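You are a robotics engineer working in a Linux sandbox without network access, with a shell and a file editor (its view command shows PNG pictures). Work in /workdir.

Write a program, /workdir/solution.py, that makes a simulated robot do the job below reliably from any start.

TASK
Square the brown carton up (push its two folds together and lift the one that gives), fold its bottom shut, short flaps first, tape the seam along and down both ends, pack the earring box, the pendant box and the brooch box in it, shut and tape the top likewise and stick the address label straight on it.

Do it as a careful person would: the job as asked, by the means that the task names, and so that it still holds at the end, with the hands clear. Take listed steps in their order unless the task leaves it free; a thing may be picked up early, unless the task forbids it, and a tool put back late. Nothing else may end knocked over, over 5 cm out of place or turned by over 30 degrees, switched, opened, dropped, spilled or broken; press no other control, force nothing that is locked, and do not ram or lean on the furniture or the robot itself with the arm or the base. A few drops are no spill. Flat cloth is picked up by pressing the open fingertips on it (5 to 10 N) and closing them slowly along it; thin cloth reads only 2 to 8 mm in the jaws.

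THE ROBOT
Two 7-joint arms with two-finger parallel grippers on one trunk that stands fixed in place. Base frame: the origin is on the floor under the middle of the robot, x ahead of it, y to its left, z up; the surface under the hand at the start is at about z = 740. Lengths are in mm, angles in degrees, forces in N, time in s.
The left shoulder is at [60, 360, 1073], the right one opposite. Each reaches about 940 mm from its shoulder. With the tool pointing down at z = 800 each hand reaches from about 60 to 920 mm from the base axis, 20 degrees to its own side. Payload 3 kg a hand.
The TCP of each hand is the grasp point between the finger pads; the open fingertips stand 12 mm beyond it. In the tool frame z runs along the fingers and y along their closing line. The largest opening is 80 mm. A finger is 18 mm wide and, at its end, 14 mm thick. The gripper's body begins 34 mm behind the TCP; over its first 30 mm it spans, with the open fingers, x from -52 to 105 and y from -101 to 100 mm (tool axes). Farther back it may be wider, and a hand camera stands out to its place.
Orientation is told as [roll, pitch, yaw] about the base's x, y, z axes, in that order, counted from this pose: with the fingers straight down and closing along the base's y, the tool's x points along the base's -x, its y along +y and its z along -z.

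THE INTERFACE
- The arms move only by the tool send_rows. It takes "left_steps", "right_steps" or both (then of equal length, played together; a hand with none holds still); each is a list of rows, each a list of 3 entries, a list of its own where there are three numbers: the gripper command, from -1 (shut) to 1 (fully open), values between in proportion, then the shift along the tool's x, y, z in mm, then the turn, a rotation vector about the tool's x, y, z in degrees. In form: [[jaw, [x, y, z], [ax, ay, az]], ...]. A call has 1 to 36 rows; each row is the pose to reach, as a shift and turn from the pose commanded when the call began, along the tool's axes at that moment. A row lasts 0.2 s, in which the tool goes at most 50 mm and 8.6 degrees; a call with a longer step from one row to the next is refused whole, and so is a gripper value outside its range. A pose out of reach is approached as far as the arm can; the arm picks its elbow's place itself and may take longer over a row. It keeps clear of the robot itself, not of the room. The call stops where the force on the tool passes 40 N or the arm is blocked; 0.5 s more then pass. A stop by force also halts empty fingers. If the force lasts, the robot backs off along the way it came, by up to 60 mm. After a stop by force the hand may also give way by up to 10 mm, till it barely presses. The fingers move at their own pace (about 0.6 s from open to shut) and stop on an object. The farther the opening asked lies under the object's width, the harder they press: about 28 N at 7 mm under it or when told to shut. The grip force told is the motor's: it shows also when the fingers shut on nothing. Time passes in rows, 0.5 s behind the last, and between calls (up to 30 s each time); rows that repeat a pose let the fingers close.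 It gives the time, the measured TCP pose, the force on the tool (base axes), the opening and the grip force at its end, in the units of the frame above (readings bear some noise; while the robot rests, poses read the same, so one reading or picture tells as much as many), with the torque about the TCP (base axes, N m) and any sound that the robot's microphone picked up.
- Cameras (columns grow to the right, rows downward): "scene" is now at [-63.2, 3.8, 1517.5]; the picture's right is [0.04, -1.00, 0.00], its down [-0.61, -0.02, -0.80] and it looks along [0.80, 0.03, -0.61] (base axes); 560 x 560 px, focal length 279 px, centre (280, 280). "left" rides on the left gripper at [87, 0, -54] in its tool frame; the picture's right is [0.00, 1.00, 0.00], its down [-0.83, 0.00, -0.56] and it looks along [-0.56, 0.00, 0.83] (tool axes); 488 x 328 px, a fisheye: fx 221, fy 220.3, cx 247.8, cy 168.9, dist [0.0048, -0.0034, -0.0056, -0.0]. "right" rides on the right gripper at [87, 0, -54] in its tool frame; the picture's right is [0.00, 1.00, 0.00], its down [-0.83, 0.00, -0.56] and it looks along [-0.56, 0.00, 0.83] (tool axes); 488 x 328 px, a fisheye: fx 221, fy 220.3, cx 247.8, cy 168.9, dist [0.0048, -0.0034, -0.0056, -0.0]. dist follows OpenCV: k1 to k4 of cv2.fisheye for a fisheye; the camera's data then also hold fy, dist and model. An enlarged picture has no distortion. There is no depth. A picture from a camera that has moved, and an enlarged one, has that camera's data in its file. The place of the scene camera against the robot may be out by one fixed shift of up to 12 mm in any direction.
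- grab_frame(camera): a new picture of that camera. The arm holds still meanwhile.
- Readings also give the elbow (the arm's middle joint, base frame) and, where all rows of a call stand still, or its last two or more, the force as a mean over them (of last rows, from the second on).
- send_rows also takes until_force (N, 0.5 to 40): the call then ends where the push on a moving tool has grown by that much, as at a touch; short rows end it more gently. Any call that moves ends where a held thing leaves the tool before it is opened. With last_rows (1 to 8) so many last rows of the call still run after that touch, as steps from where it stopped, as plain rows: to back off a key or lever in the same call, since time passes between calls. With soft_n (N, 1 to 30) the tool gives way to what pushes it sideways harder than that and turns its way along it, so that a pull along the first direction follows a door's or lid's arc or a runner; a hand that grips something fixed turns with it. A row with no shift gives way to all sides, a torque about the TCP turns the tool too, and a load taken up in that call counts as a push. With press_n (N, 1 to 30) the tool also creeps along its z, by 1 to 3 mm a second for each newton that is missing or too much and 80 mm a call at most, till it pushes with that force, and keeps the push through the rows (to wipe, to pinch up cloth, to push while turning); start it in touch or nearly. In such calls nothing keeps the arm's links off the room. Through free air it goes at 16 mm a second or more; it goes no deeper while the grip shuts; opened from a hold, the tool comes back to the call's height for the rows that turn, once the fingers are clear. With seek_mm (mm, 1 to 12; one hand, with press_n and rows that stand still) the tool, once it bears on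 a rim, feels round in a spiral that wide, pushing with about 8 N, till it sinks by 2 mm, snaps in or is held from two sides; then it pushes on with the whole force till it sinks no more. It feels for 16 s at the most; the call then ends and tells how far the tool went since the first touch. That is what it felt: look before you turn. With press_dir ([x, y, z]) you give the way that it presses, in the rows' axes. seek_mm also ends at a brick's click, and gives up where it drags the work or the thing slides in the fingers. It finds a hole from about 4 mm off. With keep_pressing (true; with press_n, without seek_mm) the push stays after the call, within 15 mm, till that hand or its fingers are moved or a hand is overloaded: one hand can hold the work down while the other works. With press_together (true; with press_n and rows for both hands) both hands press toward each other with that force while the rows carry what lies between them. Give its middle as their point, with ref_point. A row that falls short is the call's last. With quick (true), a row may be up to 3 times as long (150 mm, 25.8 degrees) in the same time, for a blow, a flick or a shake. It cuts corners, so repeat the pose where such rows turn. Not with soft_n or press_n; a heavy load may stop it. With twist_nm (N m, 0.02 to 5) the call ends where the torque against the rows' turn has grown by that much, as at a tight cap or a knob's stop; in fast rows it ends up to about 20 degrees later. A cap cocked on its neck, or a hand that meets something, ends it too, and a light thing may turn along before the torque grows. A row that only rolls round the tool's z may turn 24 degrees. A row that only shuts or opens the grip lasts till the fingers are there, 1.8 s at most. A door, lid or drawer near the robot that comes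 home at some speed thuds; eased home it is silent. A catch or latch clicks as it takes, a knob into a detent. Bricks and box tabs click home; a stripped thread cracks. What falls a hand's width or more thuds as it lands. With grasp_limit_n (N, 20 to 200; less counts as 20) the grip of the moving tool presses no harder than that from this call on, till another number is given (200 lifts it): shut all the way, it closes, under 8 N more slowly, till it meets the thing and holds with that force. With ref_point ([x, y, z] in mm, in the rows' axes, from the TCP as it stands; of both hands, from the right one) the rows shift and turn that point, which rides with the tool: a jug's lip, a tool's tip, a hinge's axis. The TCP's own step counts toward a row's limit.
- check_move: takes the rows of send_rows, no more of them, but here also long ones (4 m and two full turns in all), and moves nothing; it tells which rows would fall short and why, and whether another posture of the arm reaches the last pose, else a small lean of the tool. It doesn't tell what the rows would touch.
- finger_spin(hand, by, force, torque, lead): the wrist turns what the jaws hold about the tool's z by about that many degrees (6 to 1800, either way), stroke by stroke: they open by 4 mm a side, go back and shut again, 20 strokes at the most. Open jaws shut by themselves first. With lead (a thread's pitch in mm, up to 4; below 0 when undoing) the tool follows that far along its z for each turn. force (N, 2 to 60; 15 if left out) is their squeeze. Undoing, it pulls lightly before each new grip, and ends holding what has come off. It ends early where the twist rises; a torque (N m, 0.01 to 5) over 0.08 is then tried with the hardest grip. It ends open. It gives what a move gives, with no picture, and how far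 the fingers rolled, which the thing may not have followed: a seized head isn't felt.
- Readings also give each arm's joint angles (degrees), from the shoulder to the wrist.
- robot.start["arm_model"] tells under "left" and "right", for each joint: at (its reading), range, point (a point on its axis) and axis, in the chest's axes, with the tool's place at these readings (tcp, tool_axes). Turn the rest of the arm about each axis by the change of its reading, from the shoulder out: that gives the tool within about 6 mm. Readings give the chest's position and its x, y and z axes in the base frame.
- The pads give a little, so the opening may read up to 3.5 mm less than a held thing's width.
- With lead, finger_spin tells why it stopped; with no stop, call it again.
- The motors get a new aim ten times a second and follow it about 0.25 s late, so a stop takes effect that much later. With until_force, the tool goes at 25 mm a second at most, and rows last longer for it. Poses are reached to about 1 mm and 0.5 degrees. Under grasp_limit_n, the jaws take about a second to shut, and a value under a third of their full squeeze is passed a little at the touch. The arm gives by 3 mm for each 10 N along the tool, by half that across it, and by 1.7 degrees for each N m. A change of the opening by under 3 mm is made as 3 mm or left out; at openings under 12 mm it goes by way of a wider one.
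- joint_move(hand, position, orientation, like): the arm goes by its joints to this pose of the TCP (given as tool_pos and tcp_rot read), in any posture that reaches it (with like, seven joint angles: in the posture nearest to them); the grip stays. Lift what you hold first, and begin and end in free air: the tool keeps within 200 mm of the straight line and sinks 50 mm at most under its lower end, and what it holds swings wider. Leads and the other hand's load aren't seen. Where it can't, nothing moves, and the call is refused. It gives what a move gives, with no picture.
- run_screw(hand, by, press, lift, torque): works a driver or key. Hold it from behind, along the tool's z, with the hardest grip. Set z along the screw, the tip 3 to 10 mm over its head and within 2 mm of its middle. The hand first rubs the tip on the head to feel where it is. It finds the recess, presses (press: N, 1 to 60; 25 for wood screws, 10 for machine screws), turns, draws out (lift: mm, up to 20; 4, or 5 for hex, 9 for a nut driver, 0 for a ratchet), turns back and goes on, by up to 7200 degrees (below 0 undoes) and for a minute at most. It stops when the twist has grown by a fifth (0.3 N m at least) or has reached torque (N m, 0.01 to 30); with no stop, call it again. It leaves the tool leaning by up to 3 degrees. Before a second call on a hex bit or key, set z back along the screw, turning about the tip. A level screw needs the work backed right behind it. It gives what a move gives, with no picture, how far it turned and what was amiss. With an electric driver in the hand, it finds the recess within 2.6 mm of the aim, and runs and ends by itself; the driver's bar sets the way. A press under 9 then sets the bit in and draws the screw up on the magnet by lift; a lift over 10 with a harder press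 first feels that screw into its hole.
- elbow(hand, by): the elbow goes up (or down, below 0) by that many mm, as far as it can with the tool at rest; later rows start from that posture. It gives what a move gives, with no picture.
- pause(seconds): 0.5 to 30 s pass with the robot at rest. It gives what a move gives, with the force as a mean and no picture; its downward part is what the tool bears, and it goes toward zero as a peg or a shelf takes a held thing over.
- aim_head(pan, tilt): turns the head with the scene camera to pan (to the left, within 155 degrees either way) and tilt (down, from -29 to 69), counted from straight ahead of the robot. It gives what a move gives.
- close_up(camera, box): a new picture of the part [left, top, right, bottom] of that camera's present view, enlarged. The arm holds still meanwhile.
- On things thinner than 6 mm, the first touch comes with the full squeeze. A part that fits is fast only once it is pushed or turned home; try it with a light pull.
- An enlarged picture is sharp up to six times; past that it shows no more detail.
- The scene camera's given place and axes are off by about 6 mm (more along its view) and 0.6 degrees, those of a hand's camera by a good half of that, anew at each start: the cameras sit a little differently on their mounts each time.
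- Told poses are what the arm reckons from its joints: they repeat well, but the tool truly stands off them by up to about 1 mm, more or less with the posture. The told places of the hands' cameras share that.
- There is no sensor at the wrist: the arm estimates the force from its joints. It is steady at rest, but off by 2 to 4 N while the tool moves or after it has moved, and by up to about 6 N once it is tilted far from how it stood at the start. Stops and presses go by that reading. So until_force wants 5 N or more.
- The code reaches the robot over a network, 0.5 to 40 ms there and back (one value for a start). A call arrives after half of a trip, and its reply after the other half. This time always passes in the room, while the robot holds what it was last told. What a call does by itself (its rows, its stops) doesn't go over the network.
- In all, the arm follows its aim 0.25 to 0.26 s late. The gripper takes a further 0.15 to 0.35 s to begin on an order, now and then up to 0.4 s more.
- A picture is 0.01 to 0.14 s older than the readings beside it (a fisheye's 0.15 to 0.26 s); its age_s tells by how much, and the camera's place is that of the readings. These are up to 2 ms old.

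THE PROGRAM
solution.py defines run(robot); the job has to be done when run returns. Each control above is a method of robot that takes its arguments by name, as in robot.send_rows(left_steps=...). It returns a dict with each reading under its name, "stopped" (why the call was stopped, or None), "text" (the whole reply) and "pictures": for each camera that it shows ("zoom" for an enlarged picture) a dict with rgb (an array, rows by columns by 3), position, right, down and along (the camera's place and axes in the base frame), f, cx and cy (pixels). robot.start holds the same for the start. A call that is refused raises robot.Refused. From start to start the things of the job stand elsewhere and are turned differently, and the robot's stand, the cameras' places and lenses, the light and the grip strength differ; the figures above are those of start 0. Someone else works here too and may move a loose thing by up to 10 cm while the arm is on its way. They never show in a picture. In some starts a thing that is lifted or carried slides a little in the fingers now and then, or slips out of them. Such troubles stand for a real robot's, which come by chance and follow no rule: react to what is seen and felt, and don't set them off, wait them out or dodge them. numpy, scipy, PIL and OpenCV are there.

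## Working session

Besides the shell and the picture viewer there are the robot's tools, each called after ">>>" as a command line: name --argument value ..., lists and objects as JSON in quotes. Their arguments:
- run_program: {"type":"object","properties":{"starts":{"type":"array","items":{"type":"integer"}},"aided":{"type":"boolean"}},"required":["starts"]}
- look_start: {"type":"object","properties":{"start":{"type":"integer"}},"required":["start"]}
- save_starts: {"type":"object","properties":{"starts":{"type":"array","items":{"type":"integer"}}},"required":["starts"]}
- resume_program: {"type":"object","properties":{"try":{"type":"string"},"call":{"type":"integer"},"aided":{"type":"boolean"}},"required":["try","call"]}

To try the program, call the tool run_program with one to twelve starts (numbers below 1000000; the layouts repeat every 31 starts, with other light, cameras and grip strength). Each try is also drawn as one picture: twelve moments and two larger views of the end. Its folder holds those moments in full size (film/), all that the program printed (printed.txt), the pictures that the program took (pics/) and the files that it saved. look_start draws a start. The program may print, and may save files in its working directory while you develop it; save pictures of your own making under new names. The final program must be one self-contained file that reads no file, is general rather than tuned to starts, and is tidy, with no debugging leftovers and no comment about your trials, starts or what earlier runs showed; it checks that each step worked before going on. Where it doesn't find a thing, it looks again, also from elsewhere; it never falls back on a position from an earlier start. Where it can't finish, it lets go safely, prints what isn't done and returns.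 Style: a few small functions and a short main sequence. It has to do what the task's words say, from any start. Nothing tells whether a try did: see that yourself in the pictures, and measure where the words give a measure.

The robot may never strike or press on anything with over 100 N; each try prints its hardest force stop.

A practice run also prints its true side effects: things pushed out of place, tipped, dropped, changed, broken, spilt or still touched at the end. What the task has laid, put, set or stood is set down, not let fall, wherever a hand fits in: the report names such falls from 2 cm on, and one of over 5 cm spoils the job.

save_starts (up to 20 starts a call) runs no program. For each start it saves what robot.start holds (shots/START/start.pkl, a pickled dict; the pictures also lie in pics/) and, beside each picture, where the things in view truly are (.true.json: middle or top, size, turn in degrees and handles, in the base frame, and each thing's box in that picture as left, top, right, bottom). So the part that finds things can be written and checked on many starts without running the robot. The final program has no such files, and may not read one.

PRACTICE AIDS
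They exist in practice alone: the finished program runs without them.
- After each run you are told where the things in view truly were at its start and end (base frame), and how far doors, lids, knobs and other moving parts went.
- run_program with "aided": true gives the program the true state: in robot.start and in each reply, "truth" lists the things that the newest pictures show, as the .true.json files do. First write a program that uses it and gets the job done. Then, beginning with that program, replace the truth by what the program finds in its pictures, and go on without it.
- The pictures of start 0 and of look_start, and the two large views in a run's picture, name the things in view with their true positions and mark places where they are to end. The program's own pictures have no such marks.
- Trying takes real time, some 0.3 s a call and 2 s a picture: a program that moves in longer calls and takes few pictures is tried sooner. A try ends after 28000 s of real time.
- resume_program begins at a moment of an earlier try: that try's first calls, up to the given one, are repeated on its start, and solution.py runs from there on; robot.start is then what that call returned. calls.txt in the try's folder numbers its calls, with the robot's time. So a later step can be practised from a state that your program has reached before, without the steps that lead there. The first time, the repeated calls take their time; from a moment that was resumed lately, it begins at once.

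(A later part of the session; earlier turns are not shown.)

```bash
cd /workdir && cat dev/p1_see.py
```

```text
# ------------------------------------------------------------------ shapes

def block(centre, half, R=np.eye(3)):
    """A cuboid as one array: its three axes, its middle and its half sizes."""
    return np.vstack([np.transpose(R), centre, half])


def moved(blocks, R, to):
    blocks = np.array(blocks)
    blocks[:, :4] = blocks[:, :4] @ R.T
    blocks[:, 3] += to
    return blocks


def within(blocks, points):
    """Each point in the axes of each block."""
    return np.einsum('bij,pbj->pbi', blocks[:, :3], points[:, None] - blocks[:, 3])


def distance(blocks, points):
    """From each point to each block, below 0 inside."""
    beyond = np.abs(within(blocks, points)) - blocks[:, 4]
    return np.linalg.norm(np.maximum(beyond, 0), axis=2) + np.minimum(beyond.max(axis=2), 0)


def hidden(blocks, points, eye):
    """Whether a block stands between each point and the eye."""
    start = within(blocks, points)
    way = within(blocks, eye[None]) - start + 1e-9
    ends = (np.multiply.outer([-1, 1], blocks[:, 4] - .2)[:, None] - start) / way
    enter, leave = ends.min(axis=0).max(axis=2), ends.max(axis=0).min(axis=2)
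    return ((enter < leave) & (leave > 0) & (enter < 1)).any(axis=1)


def edge_samples(blocks, step):
    """Points on the free edges: the block's number, then in its axes the place, the edge's way and two faces."""
    samples, eye = [], np.eye(3)
    for n, half in enumerate(blocks[:, 4]):
        for k in np.flatnonzero(half > 10):
            spots = np.linspace(-1, 1, max(3, int(2 * half[k] / step))) * (1 - 4 / half[k])
            samples += [[[n] * 3, np.roll([t, a, b], k) * half, eye[k], eye[k - 2] * a, eye[k - 1] * b]
                        for a, b, t in product((-1, 1), (-1, 1), spots)]
    samples = np.array(samples)
    return samples[(distance(blocks, on_blocks(blocks, samples)[0]) < .8).sum(axis=1) == 1]


def on_blocks(blocks, samples):
    """The samples' places, ways and faces in the base frame."""
    own = blocks[samples[:, 0, 0].astype(int)]
    points, *ways = np.einsum('pki,pij->kpj', samples[:, 1:], own[:, :3])
    return points + own[:, 3], *ways


def sleeve(angle, upper, lower):
    """Walls and flaps of the carton about its middle, the seam along x and the flaps' angles from open."""
    side = heading(angle) * 2 * HALF_WIDTH
    corners = [vec(-HALF_LENGTH, -HALF_WIDTH, 0), vec(HALF_LENGTH, -HALF_WIDTH, 0)]
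    corners += [corners[1] + side, corners[0] + side, corners[0]]
    blocks = []
    for n, (p, q) in enumerate(zip(corners, corners[1:])):
        along, half = unit(q - p), np.linalg.norm(q - p) / 2
        out, height = np.cross(along, UP), HALF_HEIGHT - 3.9 * (n % 2)
        middle = (p + q + out * CARD) / 2
        blocks.append(block(middle, (half, CARD / 2, height), np.c_[along, out, UP]))
        for end, fold in ((UP, upper[n]), (-UP, lower)):
            way = end * cos(fold) - out * sin(fold)
            blocks.append(block(middle + end * height + way * FLAP / 2, (half - SLOT, CARD / 2, FLAP / 2),
                                np.c_[along, np.cross(way, along), way]))
    return blocks


def lying_shape(x, y, yaw, angle=2):
    O, X, Y = place(x, y, yaw)
    return moved(sleeve(angle, [0] * 4, 0), np.c_[X, UP, -Y], O + UP * (HALF_WIDTH + CARD))


def standing_shape(rim, x, y, yaw, *flaps):
    """With the angles of its four upper flaps; without them, only its shut top."""
    if not flaps:
        return cuboid_shape((2 * (HALF_LENGTH - SLOT), 2 * HALF_WIDTH + CARD, .4), rim + 2, x, y, yaw)
    return moved(sleeve(90, flaps, 0 if rim == RIM_BOTTOM_UP else 90), turn(UP, yaw), vec(x, y, rim - HALF_HEIGHT))


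def carton_shape(carton, angles):
    (x, y, z), yaw = carton.O, bearing(carton.X)
    return lying_shape(x, y, yaw, *angles) if z == TABLE else standing_shape(z, x, y, yaw, *angles)


def cuboid_shape(size, top, x, y, yaw):
    return block(vec(x, y, top - size[2] / 2), np.divide(size, 2), turn(UP, yaw))[None]


def hand_shape(pose):
    fingers = [block((0, s * (pose.jaw / 2 + half), z), (9, half, length))
               for s in (-1, 1) for half, z, length in ((7, -2, 14), (12, -25, 9))]
    body = [block((0, 0, -49), (22, 101, 15)), block((0, 0, -82), (31, 101, 18)),
            block((-41, 0, -61), (11, 25, 19)), block((62, 0, -66), (43, 14, 18)), block((0, 0, -180), (48, 48, 80))]
    return moved(fingers + body, pose.R, pose.p)


# ----------------------------------------------------------------- cameras

class View:
    """A picture, with the error of its camera's mount (mm and degrees, in the mount's axes)."""

    def __init__(self, picture, error, hand=None):
        self.picture, self.error, self.maps = picture, error, {}
        self.eye = vec(*picture['position'])
        self.mount = hand.R if hand else np.eye(3)
        self.screen = hand_shape(hand)[:5] + np.outer([0, 0, 0, 0, 1], [2, 2, 2]) if hand else None
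        self.rgb = picture['rgb'].astype(np.float32)
        tone = cv2.GaussianBlur(np.log(self.rgb + 20), (0, 0), .9)
        self.slopes = [cv2.Sobel(tone, cv2.CV_32F, 1 - k, k) / 8 for k in (0, 1)]

    def project(self, points, error=None):
        error, pic = self.error if error is None else error, self.picture
        twist = Rotation.from_rotvec(self.mount @ error[3:], degrees=True).as_matrix()
        seen = (points - self.eye - self.mount @ error[:3]) @ twist @ np.c_[pic['right'], pic['down'], pic['along']]
        off = np.hypot(seen[..., 0], seen[..., 1]) + 1e-9
        if pic.get('model') == 'fisheye':
            angle = np.arctan2(off, seen[..., 2])
            radius = angle * np.polyval([*pic['dist'][::-1], 1], np.minimum(angle, 1.4) ** 2)
        else:
            radius = off / np.maximum(seen[..., 2], 1)
        return (seen[..., :2] * (radius / off)[..., None] * [pic['f'], pic.get('fy', pic['f'])]
                + [pic['cx'] - .5, pic['cy'] - .5])

    def read(self, image, pixels):
        pixels = pixels.astype(np.float32)
        return cv2.remap(image, pixels[..., 0], pixels[..., 1], cv2.INTER_LINEAR)

    def visible(self, blocks, samples):
        """The samples in view, their pixels, their normals, and 1 or -1 where those lead onto or off a lit top."""
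        points, ways, one, other = on_blocks(blocks, samples)
        pixels = self.project(points)
        inside = ((pixels > 4) & (pixels < np.subtract(self.rgb.shape[1::-1], 5))).all(axis=1)
        inside &= ~hidden(blocks if self.screen is None else np.vstack([blocks, self.screen]), points, self.eye)
        normals = (self.project(points + ways) - pixels)[:, ::-1] * [1, -1]
        normals /= np.linalg.norm(normals, axis=1, keepdims=True) + 1e-9
        inwards = -other * (one[:, 2:] > .8) - one * (other[:, 2:] > .8)
        lit = np.sign(((self.project(points + inwards) - pixels) * normals).sum(axis=1))
        return samples[inside], pixels[inside], normals[inside], lit[inside]

    def scale(self, point):
        """Pixels to a mm at that point."""
        return self.picture['f'] / np.linalg.norm(point - self.eye)

    def colours(self, points):
        return self.read(self.rgb, self.project(points))

    def plan(self, z, corner, size):
        """The picture as seen from above on the plane z, a pixel to a mm, rows along x."""
        return self.colours(np.dstack([*np.indices(size), np.zeros(size)]) + vec(*corner, z))

    def edge_strength(self, pixels, normals, lit):
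        """From 0 to 1: how clear an edge with each normal is at that row of pixels."""
        dx, dy = (self.read(slope, pixels) for slope in self.slopes)
        nx, ny = normals.T[:, :, None, None]
        across, along = dx * nx + dy * ny, dx * ny - dy * nx
        clear = np.maximum(np.linalg.norm(across, axis=2) - np.linalg.norm(along, axis=2), 0)
        clear *= across.sum(axis=2) * lit[:, None] >= 0
        return clear / (clear + .05)

    def edge_maps(self, blur):
        """Edge strengths for normals 15 degrees apart, widened by blur pixels."""
        if blur not in self.maps:
            pixels = np.dstack(np.indices(self.rgb.shape[:2])[::-1])
            maps = (self.edge_strength(pixels, heading(a)[None, :2], vec(1)) for a in range(0, 360, 15))
            self.maps[blur] = np.array([cv2.GaussianBlur(cv2.dilate(m, np.ones((blur,) * 2)), (0, 0), blur / 3)
                                        for m in maps])
        return self.maps[blur]

    def search(self, shape, pose, reach, index=2, changes=(0,)):
        """The pose that meets most edges, up to reach mm away and with one of its numbers changed."""
        step = np.clip(reach / 10, 2, 6)
        grid = np.array([(x, y, 0) for x, y in product(np.arange(-reach, reach + 1, step), repeat=2)])
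        maps, best = self.edge_maps(int(step * self.scale(vec(*pose[:2], TABLE)) / 2) * 2 + 1), (-np.inf, pose)
        for change in changes:
            tried = pose + np.eye(len(pose))[index] * change
            blocks = shape(*tried)
            samples, _, normals, lit = self.visible(blocks, edge_samples(blocks, 14))
            pixels = self.project(on_blocks(blocks, samples)[0] + grid[:, None]).round().astype(int)
            u, v = np.clip(pixels, 0, np.subtract(self.rgb.shape[1::-1], 1)).transpose(2, 0, 1)
            way = np.round(bearing(normals.T) / 15).astype(int) % 24
            strength = np.maximum(maps[way, v, u] * (lit >= 0), maps[way - 12, v, u] * (lit <= 0))
            score = (strength - .3) @ (1 + abs(lit))
            if score.max() > best[0]:
                best = score.max(), np.r_[tried[:2] + grid[score.argmax(), :2], tried[2:]]
        return best[1]

    def match(self, blocks, reach):
        """Pairs each visible edge sample with the likeliest edge of the picture within reach mm."""
        samples, pixels, normals, lit = self.visible(blocks, edge_samples(blocks, 7))
        if not len(samples):
            return Match(samples, pixels, normals, lit, lit, lit)
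        span = max(2., reach * self.scale(blocks[0, 3]))
        offsets = np.arange(-span, span + .1, .25)
        line = pixels[:, None] + normals[:, None] * offsets[:, None]
        tangents = (normals[:, ::-1] * [1, -1])[:, None]
        strength = np.mean([self.edge_strength(line + tangents * k, normals, lit) for k in (-2, 0, 2)], axis=0)
        strength = cv2.GaussianBlur(strength, (7, 1), 0)
        peaks = np.zeros_like(strength)
        peaks[:, 1:-1] = strength[:, 1:-1] * (strength[:, 1:-1] >= np.maximum(strength[:, :-2], strength[:, 2:]))
        pick = np.arange(len(samples)), (peaks * np.exp(-(offsets / span) ** 2)).argmax(axis=1)
        off = offsets[pick[1]] / span
        return Match(samples, line[pick], normals, peaks[pick] * (1 + abs(lit)) / np.sqrt(1 + (2.5 * off) ** 2),
                     (peaks[pick] > .25) & (abs(off) < .7), lit != 0)


def refine(shape, pose, views, errors=(), tops=1):
    """Fits a shape's pose, and the given camera errors, to the views' edges.

    Also gives the share of edges that are met, in which those of lit tops count tops times.
    """
    n, first = len(pose), np.concatenate([pose, *errors])
    usual = np.r_[pose, np.zeros(6 * len(errors))]
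    spread = np.r_[[20, 20, 10], [6] * (n - 3), [6, 6, 6, .4, .4, .4] * len(errors)]

    def unpack(values):
        for k, error in enumerate(errors):
            error[:] = values[n + 6 * k:n + 6 * k + 6]
        return shape(*values[:n])

    def misses(values):
        blocks = unpack(values)
        return np.concatenate([(values - usual) / spread] + [
            ((view.project(on_blocks(blocks, m.samples)[0]) - m.pixels) * m.normals).sum(axis=1) * m.weight / 2
            for view, m in zip(views, matches)])
    values = first
    for reach in (8, 8, 6, 4, 3, 2, 2):
        matches = [view.match(unpack(values), reach) for view in views]
        values = least_squares(misses, values, x_scale=spread, max_nfev=3).x
    unpack(values)
    met, worth = np.hstack([(m.met, np.where(m.lit, tops, 1)) for m in matches])
    return values[:n], met @ worth / max(worth.sum(), 20 * tops)


def tint(rgb):
    """Red over green and green over blue, which shade does not change."""
    return -np.diff(np.log(rgb + 2), axis=-1)


def peaks(image, count, least):
    """The highest places of an image, at least 30 pixels apart."""
    image, least = image.copy(), max(least, image.max() / 3)
    for _ in range(count):
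        peak = np.unravel_index(image.argmax(), image.shape)
        if image[peak] > least:
            yield np.array(peak, float)
        cv2.circle(image, (int(peak[1]), int(peak[0])), 30, -9, -1)


# ------------------------------------------------------------------ seeing

class Eyes:
    """Finds things with the three cameras. The arms are parked when a search begins."""

    def __init__(self, arms):
        self.arms, self.robot = arms, arms.robot
        self.errors = {camera: np.zeros(6) for camera in ('scene', LEFT, RIGHT)}
        self.wide = View(self.robot.start['pictures']['scene'], self.errors['scene'])
        self.table = None
        self.feeder = np.empty((0, 5, 3))

    def head(self, point, radius):
        half = radius * self.wide.scale(point)
        middle = np.clip(self.wide.project(point), half, len(self.wide.rgb) - half - 1)
        box = np.r_[middle - half, middle + half].round().astype(int).tolist()
        return View(self.robot.close_up(camera='scene', box=box)['pictures']['zoom'], self.errors['scene'])

    def hand(self, hand):
        self.arms.now.update(self.robot.pause(seconds=.5))
        picture = self.robot.grab_frame(camera=hand)['pictures'][hand]
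        return View(picture, self.errors[hand], self.arms.measured(hand, self.arms.width(hand)))

    def looks(self, point, radius):
        """Views of a place: from the head, then from a free hand above it."""
        yield self.head(point, radius)
        hand = LEFT if point[1] > -100 or self.arms.holding[RIGHT] else RIGHT
        for x, y in ((540, 30), (620, 150)):
            if not self.arms.holding[hand]:
                self.arms.travel({hand: Pose(vec(x, point[1] + SIDE[hand] * y, 1060), DOWN, 80)}, 1040)
                view = self.hand(hand)
                self.arms.park(hand)
                yield view

    def calibrate(self, flat):
        """Finds the errors of the cameras' mounts from several views of the flat carton."""
        x, y, _ = flat.O + flat.X * 75
        stations = {RIGHT: [(x - 60, y, 970, 180, 0), (x, y - 80, 970, -90, 0), (x - 30, y + 60, 930, 110, 0)],
                    LEFT: [(x - 130, max(y + 130, -90), 990, 180, 15), (x - 60, max(y + 200, -70), 970, 100, 20)]}
        views = []
        for hand, stops in stations.items():
            for *p, camera, lean in stops:
                self.arms.travel({hand: Pose(vec(*p), axes(leaning(-EY, lean), heading(camera)), 80)}, 970)
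                views.append(self.hand(hand))
            self.arms.park(hand)
        views.append(self.head(vec(x, y, TABLE), 270))
        for error in self.errors.values():
            error[:] = 0
        seen = [view.search(lying_shape, vec(*flat.O[:2], bearing(flat.X)), 40, 2, (-2, 0, 2)) for view in views]
        pose = np.median(seen[:-1], axis=0)
        self.errors['scene'][:2] = pose[:2] - seen[-1][:2]
        pose, share = refine(lying_shape, pose, views, self.errors.values())
        return share > .75 and np.ptp(seen[:-1], axis=0).max() < 25

    def lying(self, guess, last):
        """The carton on its front wall and the angle of its short walls, which was last."""
        for view in self.looks(guess.O + guess.X * 60 + UP * 40, 330):
            for reach, turns, angles in ((20, range(-4, 5, 2), range(2, 100, 3)), (150, range(-39, 40, 3), last)):
                pose = view.search(lying_shape, vec(*guess.O[:2], bearing(guess.X), 0), 20, 3, angles)
                pose = view.search(lying_shape, pose, reach, 2, turns)
                pose, share = refine(lying_shape, view.search(lying_shape, pose, 6, 3, range(-4, 5)), [view])
                if share > .6:
                    return place(*pose[:3]), pose[3:]
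        raise Failed('the lying carton is not to be seen')

    def standing(self, guess, flaps):
        """The standing carton and the angles of its upper flaps, which are expected near flaps."""
        shape = partial(standing_shape, guess.O[2])
        for view in self.looks(guess.O - UP * 40, 230):
            for reach, turns, swing in ((20, range(-6, 7, 2), 20), (120, range(-90, 91, 4), 90)):
                pose = view.search(shape, vec(*guess.O[:2], bearing(guess.X), *flaps), reach, 2, turns)
                for k in range(3, len(pose)):
                    pose = view.search(shape, pose, 0, k, [a for a in range(-swing, swing + 1, 5) if pose[k] + a < 105])
                pose, share = refine(shape, view.search(shape, pose, 6, 2, (-1, 0, 1)), [view])
                if share > .55:
                    return place(*pose[:3], guess.O[2]), pose[3:]
        raise Failed('the standing carton is not to be seen')

    def tape_length(self, carton):
        """How far the tape goes down the near end, or 0 where it does not cover the whole seam."""
        O, X, Y = carton
        view, depths = self.head(O - UP * 40, 230), np.arange(10, 70, 2)

        def taped(line):
            redness = tint(view.colours(line + np.multiply.outer([-60, -9, 9, 60], Y)[:, None]))[..., 0]
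            return redness[1:3].min(axis=0) - redness[[0, 3]].mean(axis=0) > .12
        if taped(O + UP * 2 + np.outer(range(-100, 101, 5), X)).mean() < .9:
            return 0
        return depths[0] + 2 * np.argmin([*taped(O + UP * 2 - X * (HALF_LENGTH + CARD) - np.outer(depths, UP)), False])

    def find_table(self):
        """The near and the left edge of the table."""
        plan = self.head(vec(680, 150, TABLE), 400).plan(TABLE, (470, -50), (450, 570))
        tone = np.log(cv2.GaussianBlur(plan, (0, 0), 1.5) + 20)
        front = 4 + int(np.median((tone[8:200, :220] - tone[:192, :220]).mean(axis=2), axis=1).argmax())
        steps = np.median(np.linalg.norm(tone[front:, 208:] - tone[front:, 200:-8], axis=2), axis=0)
        self.table = Table(470 + front, 154 + int(np.argmax(steps > steps.max() / 2)))

    def cuboid(self, view, size, top, likeness, turns):
        """The x, y and yaw of a cuboid with the right edges and the right colour on its top, or None."""
        corner, shape = vec(self.table.front, -280), partial(cuboid_shape, size, top)
        wood = view.plan(TABLE, corner + (20, 280), (320, 180)).reshape(-1, 3)
        plan = cv2.GaussianBlur(view.plan(top, corner, (450, self.table.left + 262)), (0, 0), 1.5)
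        like = likeness(plan, np.median(wood[wood.any(axis=1)], axis=0)).astype(np.float32)
        like = cv2.morphologyEx(like, cv2.MORPH_TOPHAT, np.ones((1, 150)))      # drops the wide placard
        inner, outer = (cv2.blur(like, (int(side),) * 2, borderType=cv2.BORDER_CONSTANT)
                        for side in (min(size[:2]) * .7, max(size[:2]) * 2.4))
        best = .66, None
        for peak in peaks((inner - outer)[:360], 6, .12):
            pose, share = refine(shape, view.search(shape, vec(*corner + peak, 0), 20, 2, turns), [view], tops=3)
            colour = view.read(inner, (pose[:2] - corner)[None, None, ::-1])[0, 0]
            if top == FEEDER_TOP or not hidden(self.feeder, vec(*pose[:2], top)[None], view.eye)[0]:
                best = max(best, (share * min(1, 2.5 * colour), pose), key=lambda fit: fit[0])
        return best[1]

    def box(self, view, name):
        kind = BOXES[name]

        def likeness(rgb, wood):
            red, green = tint(wood) + kind.tint
            expected = np.minimum(rgb[..., 2:] * np.exp([red + green, green, 0]), 255)
            off = np.linalg.norm(tint(rgb) - tint(expected), axis=2)
            return np.exp(-(off / .11) ** 2) * (rgb[..., 1] > 1.15 * wood[1])
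        return self.cuboid(view, kind.size, TABLE + kind.size[2], likeness, range(0, 180, 6))

    def boxes(self, names):
        """The x, y and yaw of each named box on the table."""
        found = {}
        for view in self.looks(vec(720, 100, TABLE), 360):
            poses = {name: self.box(view, name) for name in names if name not in found}
            found.update({name: pose for name, pose in poses.items() if pose is not None})
            if len(found) == len(names):
                return {name: found[name] for name in names}
        raise Failed('not to be seen: ' + ', '.join(name for name in names if name not in found))

    def box_below(self, hand, name, guess):
        """A box as the hand that is about to take it sees it."""
        view, shape = self.hand(hand), lambda *at: box_shape(name, at)
        pose, share = refine(shape, view.search(shape, guess, 12, 2, range(-8, 9, 2)), [view], tops=3)
        check(share > .66, f'the {name} is no longer where it was')
        return pose

    def label(self):
        """The label on its feeder, X pointing away from the end that overhangs."""
        def likeness(rgb, wood):
            return rgb.min(axis=2) > min(1.9 * wood[1], 225)
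        for view in self.looks(vec(820, 120, FEEDER_TOP), 280):
            pose = self.cuboid(view, LABEL, FEEDER_TOP, likeness, range(-48, 49, 4))
            if pose is not None:
                self.feeder = feeder_shape(place(*pose, FEEDER_TOP))
                return place(*pose, FEEDER_TOP)
        raise Failed('the label is not to be seen')

    def label_on(self, carton):
        """The label on the carton's left flap, or None."""
        middle = carton.O + carton.Y * 35 + UP * 2
        view, shape = self.head(middle, 150), partial(cuboid_shape, LABEL, middle[2])
        pose = view.search(shape, vec(*middle[:2], bearing(carton.X)), 40, 2, range(-30, 31, 2))
        pose, share = refine(shape, pose, [view])
        return place(*pose, middle[2]) if share > .75 else None

    def gun_below(self):
        """From the right hand: the pose that takes the lying tape gun by its handle, or None."""
        view, corner, parts = self.hand(RIGHT), vec(480, -800), {}
        for part, z in (('handle', 785), ('hub', 798)):
            r, g, b = view.plan(z, corner, (540, 470)).transpose(2, 0, 1)
            red = ((r > 2.3 * g) & (r > 2 * b) & (r > 50)).astype(np.uint8)
            count, numbers = cv2.connectedComponents(cv2.morphologyEx(red, cv2.MORPH_OPEN, np.ones((5, 5))))
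            for blob in sorted((np.argwhere(numbers == k) + corner for k in range(1, count)), key=len):
                if len(blob) > 600:
                    spread, ways = np.linalg.eigh(np.cov(blob.T))
                    if (spread[1] > 5 * spread[0]) == (part == 'handle'):
                        parts[part] = vec(*blob.mean(axis=0), 0), vec(*ways[:, 1], 0)
        if len(parts) < 2:
            return None
        (middle, along), (hub, _) = parts['handle'], parts['hub']
        along *= np.sign((hub - middle) @ along)
        grip = middle + along * ((hub - middle) @ along - 77)
        return Pose(grip + UP * 769, axes(-UP, -along), 52)

    def gun(self):
        """The pose that takes the tape gun; the right hand ends above it."""
        for x, y in ((680, -550), (640, -450), (640, -650), (760, -500)):
            self.arms.travel({RIGHT: Pose(vec(x, y, 1020), DOWN, 52)}, 1020)
            grip = self.gun_below()
            while grip:
                self.arms.move({RIGHT: shifted(grip, UP * 200 - grip.R[:, 0] * 20)})
                last, grip = grip, self.gun_below()
                if grip and np.linalg.norm(grip.p - last.p) < 15:
                    return grip
        raise Failed('the tape gun is not to be seen')
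```

```bash
cd /workdir && cat dev/p2_do.py
```

```text
# ---------------------------------------------------------------- squaring

def drag_flat(arms, flat, goal):
    """Slides the flat carton to the work place under the right fingertips, towards the robot first."""
    def pressing(at, depth):
        return Pose(at.O + at.X * 75 + UP * (24.5 - depth), axes(-UP, at.X), 60)
    start, end = pressing(flat, 5), pressing(goal, 5)
    arms.travel({RIGHT: pressing(flat, -15)}, 900)
    arms.move({RIGHT: start}, 4)
    arms.move({RIGHT: [shifted(start, EX * (end.p - start.p)[0]), end]}, 10, 2)
    arms.shift(RIGHT, UP * 20, 5)


def raise_fold(arms, flat):
    """Pushes the two folds together and lifts the right one, which gives."""
    O, X, Y = flat

    def hands(angle, push):
        lean = np.clip(angle - 20, 0, 42)
        R = axes(leaning(X, lean), X)
        left = O + X * (push - HALF_LENGTH) + UP * (1.5 + lean * .155) - R @ vec(9, 0, 12)
        right = (O + X * (HALF_LENGTH + 9 - push + 2 * HALF_WIDTH * cos(angle) + CARD * sin(angle))
                 + UP * (14 + 2 * HALF_WIDTH * max(0, sin(angle) - .035)))
        return Pose(left, R, 80), Pose(right, axes(-UP, X), 80)
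    left, right = hands(0, -8)
    arms.travel({LEFT: shifted(left, UP * 30), RIGHT: shifted(right, UP * 30)}, 900)
    arms.move({LEFT: left, RIGHT: right}, 10)
    arms.move(both([hands(0, 13)] * 3), 4)
    arms.move(both(hands(a, np.interp(a, [8, 20, 40, 80], [13, 7, 3, 2])) for a in range(4, 77, 4)), 6)
    arms.move({RIGHT: [hands(a, -1)[1] for a in range(68, 19, -8)]}, 10)
    arms.move({RIGHT: shifted(arms.aim[RIGHT], X * 15 + UP * 10), LEFT: shifted(arms.aim[LEFT], UP * 15 - X * 8)}, 10)


def break_creases(arms, flat, rest):
    """Bends the walls past square, so that they spring back less."""
    O, X, Y = flat

    def stop(angle, push=2):
        lean = np.clip(angle - 22, 20, 58)
        R = axes(leaning(X, lean), X)
        height = 2 + max(18 * sin(lean), 61 * sin(lean) - 55 * cos(lean) + 3)
        return Pose(O + X * (push - HALF_LENGTH - CARD / sin(angle)) + UP * height - R @ vec(9, 0, 12), R, 80)

    def straddle(angle, press):
        wall = X * cos(angle) + UP * sin(angle)
        fold = O + X * HALF_LENGTH + UP * CARD + wall * (2 * HALF_WIDTH - press)
        fingers, half = leaning(-X, min(50, 90 - angle / 2)), max(angle, 80) / 2
        return Pose(fold + fingers * ((18 * cos(half) - CARD) / sin(half) - 12), axes(fingers, -Y), 36)
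    grip = straddle(rest, 0)
    arms.travel({RIGHT: shifted(grip, X * 20 + UP * 50), LEFT: shifted(stop(rest), UP * 20 - X * 8)}, 0)
    arms.move({RIGHT: [shifted(grip, X * 15), grip], LEFT: stop(rest, 0)}, 10)
    arms.move(both((stop(a), straddle(a, np.interp(a, [60, 80], [0, 3]))) for a in range(30, 81, 10)), 8, 4)
    arms.move({LEFT: stop(86), RIGHT: straddle(86, 4)}, 4)
    press = 4
    for _ in range(3):      # the table's friction takes over from the left hand
        press += np.clip((24 - arms.force(RIGHT)[2]) / 3, -3, 4)
        arms.move({RIGHT: straddle(86, press)}, 3)
    arms.shift(LEFT, (UP - X) * 30, 10)
    arms.shift(LEFT, UP * 130 - X * 150, 35)
    for a in (95, 105, 115, 125, 135):
        arms.move({RIGHT: straddle(a, np.interp(a, [95, 135], [press, 2]))}, 8, 4)
    arms.move({RIGHT: [straddle(a, -2) for a in range(125, 74, -10)]}, 10, 4)
    arms.shift(RIGHT, (X + UP * .7) * 45, 10)


def both(pairs):
    """Pairs of left and right poses as ways for the two hands."""
    return dict(zip((LEFT, RIGHT), zip(*pairs)))


def palms(left, right, across):
    """Level hands whose fingertips touch two points from either side; across runs from left to right."""
    towards_robot = np.cross(across, UP)
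    return tuple(Pose(point - way * 12, axes(way, towards_robot), 16)
                 for point, way in ((left, across), (right, -across)))


def roll_over(arms, across, middle, lift, goal):
    """Lifts what the hands squeeze, turns its near side up and sets its middle down at goal."""
    held = arms.aim[LEFT], arms.aim[RIGHT]

    def carried(angle, at, gap=0):
        Q = turn(across, -angle)
        return [Pose(at + Q @ (p - middle - R[:, 2] * gap), Q @ R, jaw) for p, R, jaw in held]
    top, over = middle + UP * lift, vec(goal[0], goal[1], middle[2] + lift)
    arms.move(both([carried(0, top)] + [carried(90 * k, top + (over - top) * k) for k in np.arange(1, 19) / 18]), 12)
    arms.move(both([carried(90, goal + UP * 8)]), 12)
    arms.move(both([carried(90, goal), carried(90, goal, 12)]), 3)
    arms.move(both([carried(90, goal, 40)]), 12)


def stand_up(arms, flat, rest, goal):
    """Squeezes the lying sleeve square and stands it on its top flaps."""
    O, X, Y = flat

    def squeeze(angle, push):
        wall, out = X * cos(angle) + UP * sin(angle), X * sin(angle) - UP * cos(angle)
        left = O + UP * CARD - X * (HALF_LENGTH - push) + wall * 97 - out * CARD - UP * 21.5
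        right = O + UP * CARD + X * (HALF_LENGTH - push) + wall * 143 + out * CARD - UP * 21.5
        return palms(left + UP * 43, right, X)
    left, right = squeeze(rest, -35)
    arms.travel({LEFT: left, RIGHT: right}, 930)
    arms.move(both([squeeze(rest, -5)]), 15)
    arms.move(both([squeeze(rest, 1)] + [squeeze(a, 2) for a in np.linspace(rest, 90, 5)[1:]] + [squeeze(90, 8)]), 4)
    roll_over(arms, X, O + UP * (CARD + HALF_WIDTH), 85, vec(*goal, RIM_BOTTOM_UP - HALF_HEIGHT + 1))


def flip(arms, carton):
    """Turns the carton from bottom up to upright, in two quarter turns by its long walls."""
    O, X, Y = carton
    end, wall = HALF_LENGTH + CARD, HALF_WIDTH + CARD
    middle = vec(O[0], O[1], RIM_BOTTOM_UP - HALF_HEIGHT)
    on_end = vec(O[0] + 35, O[1], TABLE + end)
    upright = vec(O[0], O[1], RIM_UPRIGHT - HALF_HEIGHT)
    for start, grip, lift, goal in ((middle, middle, 65, on_end), (on_end, on_end - X * 30 + UP * 10, 40, upright)):
        def squeeze(push):
            return palms(grip + Y * (wall - push), grip - Y * (wall - push), -Y)
        arms.travel(dict(zip((LEFT, RIGHT), squeeze(-35))), 900)
        arms.move(both([squeeze(-5)]), 15)
        arms.move(both([squeeze(7)]), 3)
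        roll_over(arms, -Y, start, lift, goal + UP * .5)


# ------------------------------------------------------------------- flaps

def folding(crease, inwards, camera, angle, radius, lean, jaw, finger=1):
    """The pose in which the leading (1) or trailing (-1) fingertip holds a flap at an angle from upright."""
    fingers = leaning(inwards, lean)
    closing = inwards * cos(lean) + UP * sin(lean)
    outer = UP * sin(angle) - inwards * cos(angle)
    tip = crease + radius * (inwards * sin(angle) + UP * cos(angle)) + outer * (CARD + 6.75 * abs(closing @ outer))
    return Pose(tip - closing * finger * (jaw / 2 + 6.75) - fingers * 12, axes(fingers, camera), jaw)


def fold_short_flaps(arms, carton, furthest=174):
    """Both at once, far past level, from where they spring back to level. The seam lies across the table."""
    O, X, Y = carton

    def hands(angle):
        return [folding(O + end * HALF_LENGTH - UP * 3.9, -end, -Y, angle, 38, min(45, (190 - angle) * .7), 64)
                for end in (-X, X)]
    left, right = hands(-25)
    arms.travel({LEFT: shifted(left, UP * 40 - X * 45), RIGHT: shifted(right, UP * 40 + X * 45)}, O[2] + 110)
    arms.move(both([(left, right)]), 20)
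    arms.move(both(hands(a) for a in [*range(0, 161, 10), furthest, furthest]), 5, 4)
    arms.move(both(hands(a) for a in range(150, 69, -20)), 6, 4)
    arms.move({LEFT: shifted(arms.aim[LEFT], UP * 80 - X * 50), RIGHT: shifted(arms.aim[RIGHT], UP * 80 + X * 50)})


def spread_long_flaps(arms, carton):
    """Bends both long flaps outwards, to let a hand in. The seam points ahead."""
    O, X, Y = carton

    def hands(angle):
        return [folding(O + side * (HALF_WIDTH + CARD), side, -X, angle, 56, -35, 56, -1) for side in (Y, -Y)]
    left, right = hands(-8)
    arms.travel({LEFT: shifted(left, UP * 45), RIGHT: shifted(right, UP * 45)}, O[2] + 130)
    arms.move(both([(left, right)]), 12)
    arms.move(both(hands(a) for a in range(0, 101, 10)), 6)
    arms.move(both(hands(a) for a in range(80, 19, -20)), 10)
    arms.move({hand: shifted(arms.aim[hand], UP * 40) for hand in SIDE})


def fold_long_flaps(arms, carton, spread):
    """Both at once, to level; they spring back half way. The seam points ahead."""
    O, X, Y = carton

    def hands(angle):
        return [folding(O + side * HALF_WIDTH + X * 15, -side, -X, angle, 45, 48, 70) for side in (Y, -Y)]
    left, right = hands(-spread - 22)
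    arms.travel({LEFT: shifted(left, (UP + Y) * 45), RIGHT: shifted(right, (UP - Y) * 45)}, O[2] + 110)
    arms.move(both([(left, right)]), 15)
    arms.move(both(hands(a) for a in [*np.arange(-spread, 91, 10), 98]), 6)
    arms.move(both(hands(a) for a in (75, 55, 35)), 10)
    arms.move({LEFT: shifted(arms.aim[LEFT], (UP + Y) * 45), RIGHT: shifted(arms.aim[RIGHT], (UP - Y) * 45)})


def swivel(arms, carton, flaps, goal):
    """Pinches the flap that is to face left and slides the carton to goal."""
    sides = [-carton.Y, carton.X, carton.Y, -carton.X]
    across = int(abs(goal.X[1]) > .7)
    n = max((across, across + 2), key=lambda n: sides[n] @ heading(135))
    along = UP * cos(flaps[n]) - sides[n] * sin(flaps[n])
    crease = carton.O + sides[n] * ((HALF_WIDTH, HALF_LENGTH)[across] + CARD / 2) - UP * 3.9 * across
    pinch = Pose(crease + along * 66, axes(-along, np.cross(sides[n], UP)), 44)
    arms.travel({LEFT: shifted(pinch, along * 45)}, carton.O[2] + 120)
    arms.move({LEFT: pinch}, 12)
    check(1 < arms.grip(LEFT, 0) < 6, 'the flap is not between the fingers')
    angle, way = wrap(bearing(-goal.X if across else goal.Y) - bearing(sides[n])), []
    for k in np.arange(1, 25) / 24:
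        Q, middle = turn(UP, angle * k), carton.O + (goal.O - carton.O) * k
        way.append(Pose(middle + Q @ (pinch.p - carton.O) + UP * min(1, 12 * (1 - k)), Q @ pinch.R, 0))
    arms.move({LEFT: way}, 10)
    arms.grip(LEFT, 30)
    arms.shift(LEFT, Q @ along * 45)


# ---------------------------------------------------- taking, putting down

def take(arms, hand, pose, jaw, width):
    """Goes down to a pose and shuts the fingers to jaw on a thing of that width."""
    arms.move({hand: shifted(pose, UP * 35)}, 20)
    arms.move({hand: pose}, 5, until_force=10)
    check(abs(arms.grip(hand, jaw) - width) < 4 and arms.holding[hand], 'the fingers hold nothing of the right width')
    arms.source[hand] = pose
    arms.shift(hand, UP * 15, 8)


def put_down(arms, hand, pose, height):
    shut = pose._replace(jaw=arms.aim[hand].jaw)
    arms.move({hand: arms.route(hand, shifted(shut, UP * 25), height)}, 25)
    arms.attempt({hand: shifted(shut, UP * .5)}, 5, until_force=10)
    arms.grip(hand, pose.jaw)
    arms.shift(hand, UP * 70)


# ------------------------------------------------------------------ taping

def gun_at(carton, x, z, tilt, y=0):
    """The right hand's pose with the gun's roller x along the seam and z over the shut flaps."""
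    O, X, Y = carton
    handle = UP * cos(tilt) - X * sin(tilt)
    return Pose(O + X * x + Y * y + UP * (z + 2) + handle * 182 + np.cross(Y, handle) * 36, axes(Y, handle), 0)


def hold_long_flaps(arms, carton):
    """The left fingers get astride both long flaps and press them down."""
    O, X, Y = carton

    def astride(angle, press=0):
        return Pose(O - X * 80 + UP * (12 + CARD + 60 * cos(angle) - press), axes(-UP, -X),
                    min(80, 2 * (HALF_WIDTH - 60 * sin(angle) + CARD * cos(angle))))
    arms.travel({LEFT: astride(30, -25)}, O[2] + 110)
    arms.move({LEFT: [astride(a) for a in range(30, 91, 4)] + [astride(90, 10)]}, 5)
    check(arms.force(LEFT)[2] < 26, 'the long flaps do not go down')


def tape_seam(arms, carton):
    """Up the far end, along the seam and down the near end, while the left hand holds the flaps down."""
    O, X, Y = carton

    def gun(*at):
        return gun_at(carton, *at)
    arms.move({RIGHT: [gun(60, 20, 0, -200), gun(134, 0, -10, -110), gun(134, -47, -10)]}, 25)
    arms.move({RIGHT: gun(114, -47, -10)}, 4)
    arms.heard = ''
    arms.move({RIGHT: [gun(115, -40, -10), gun(115, -3, -10)]}, 4)
    check('rip' in arms.heard, 'no tape comes off the roll')
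    arms.move({RIGHT: [gun(112, 3, -6), gun(106, 7, -1), gun(98, 8, 3), gun(40, 9, 3)]}, 4, 3)
    arms.shift(LEFT, UP * 30, 6)
    arms.shift(LEFT, Y * 170 + UP * 20, 35)
    arms.move({RIGHT: [gun(10, 9, 15), gun(-100, 9, 15), gun(-105, 8, 45)]}, 6, 5)
    R = axes(leaning(-Y, 30), Y)
    hold = Pose(O + X * 30 + Y * 45 + UP * 2 - R @ vec(-9, 0, 12), R, 80)
    arms.move({LEFT: [shifted(hold, UP * 50), shifted(hold, UP * 8)]}, 20)
    arms.move({LEFT: shifted(hold, -UP * 6)}, 4)
    arms.move({RIGHT: [gun(-112, 9, 50), gun(-120, 8, 55), gun(-126, 2, 60), gun(-128, -6, 62), gun(-127, -14, 62),
                       gun(-121, -14, 62), gun(-121, -52, 62)]}, 4, 3)
    arms.move({RIGHT: gun(-122, -52, 40)}, 4, 3)
    arms.move({RIGHT: gun(-160, -52, 40)}, 4)
    arms.move({RIGHT: gun(-160, -40, 30, -150), LEFT: shifted(hold, UP * 50)}, 15)


# --------------------------------------------------------------- labelling

def pinching(tip, along, slope, jaw):
    """Fingers one above the other that point along a level way and slope down to tip."""
    fingers = leaning(along, 90 - slope)
    return Pose(tip - fingers * 12, axes(fingers, np.cross(UP, along)), jaw)


def take_label(arms, label):
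    """Pinches the end that overhangs the feeder and peels the label off."""
    tip = label.O - label.X * 42

    def at(back, up, jaw):
        return pinching(tip - label.X * back + UP * up, label.X, 42, jaw)
    arms.travel({LEFT: at(40, 50, 34)}, 960)
    arms.move({LEFT: [at(30, 8, 34), at(0, 2, 34)]}, 8)
    arms.move({LEFT: [at(0, 2 + k, 34 - 4.25 * k) for k in range(1, 9)]})
    arms.grip(LEFT, 0)
    arms.move({LEFT: [at(2, 30, 0), at(12, 55, 0), at(35, 100, 0)]}, 5)


def lay_label(arms, carton):
    """Sets the label's free end on the left flap and lays the rest down, while the right hand holds the carton."""
    O, X, Y = carton
    end = O + UP * 2 + X * 57 + Y * 33

    def at(rise, slope, above=0, jaw=0):
        return pinching(end + (UP * sin(rise) - X * cos(rise)) * 98 + UP * above, X, slope, jaw)
    hold = Pose(O + X * 70 - Y * 45 + UP * 4 - leaning(Y, 30) * 12, axes(leaning(Y, 30), X), 0)
    arms.travel({LEFT: at(42, 30, 25), RIGHT: shifted(hold, UP * 15)}, 1000)
    arms.move({RIGHT: shifted(hold, -UP * 6)}, 4)
    arms.move({LEFT: [at(42, 30), at(30, 30), at(18, 38), at(9, 45)]}, 5, 3)
    arms.holding[LEFT] = False
    arms.move({LEFT: at(9, 45, 5, 14)}, 1)
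    arms.shift(LEFT, -X * 40, 3)
    arms.move({hand: shifted(arms.aim[hand], UP * 60) for hand in SIDE}, 10)


def dab_label(arms, label):
    """Presses the label on all over with the right fingertips."""
    def at(x, up, jaw):
        return Pose(label.O + label.X * x + UP * (12 + up), axes(-UP, -label.X), jaw)
    arms.travel({RIGHT: at(46, 15, 0)}, 950)
    for jaw, way in ((0, 1), (22, -1), (44, 1)):
        arms.move({RIGHT: [at(x * way, up, jaw) for x in np.linspace(46, -46, 6) for up in (6, -5, -5, -5, 6)]}, 8)
    arms.shift(RIGHT, UP * 50)
```

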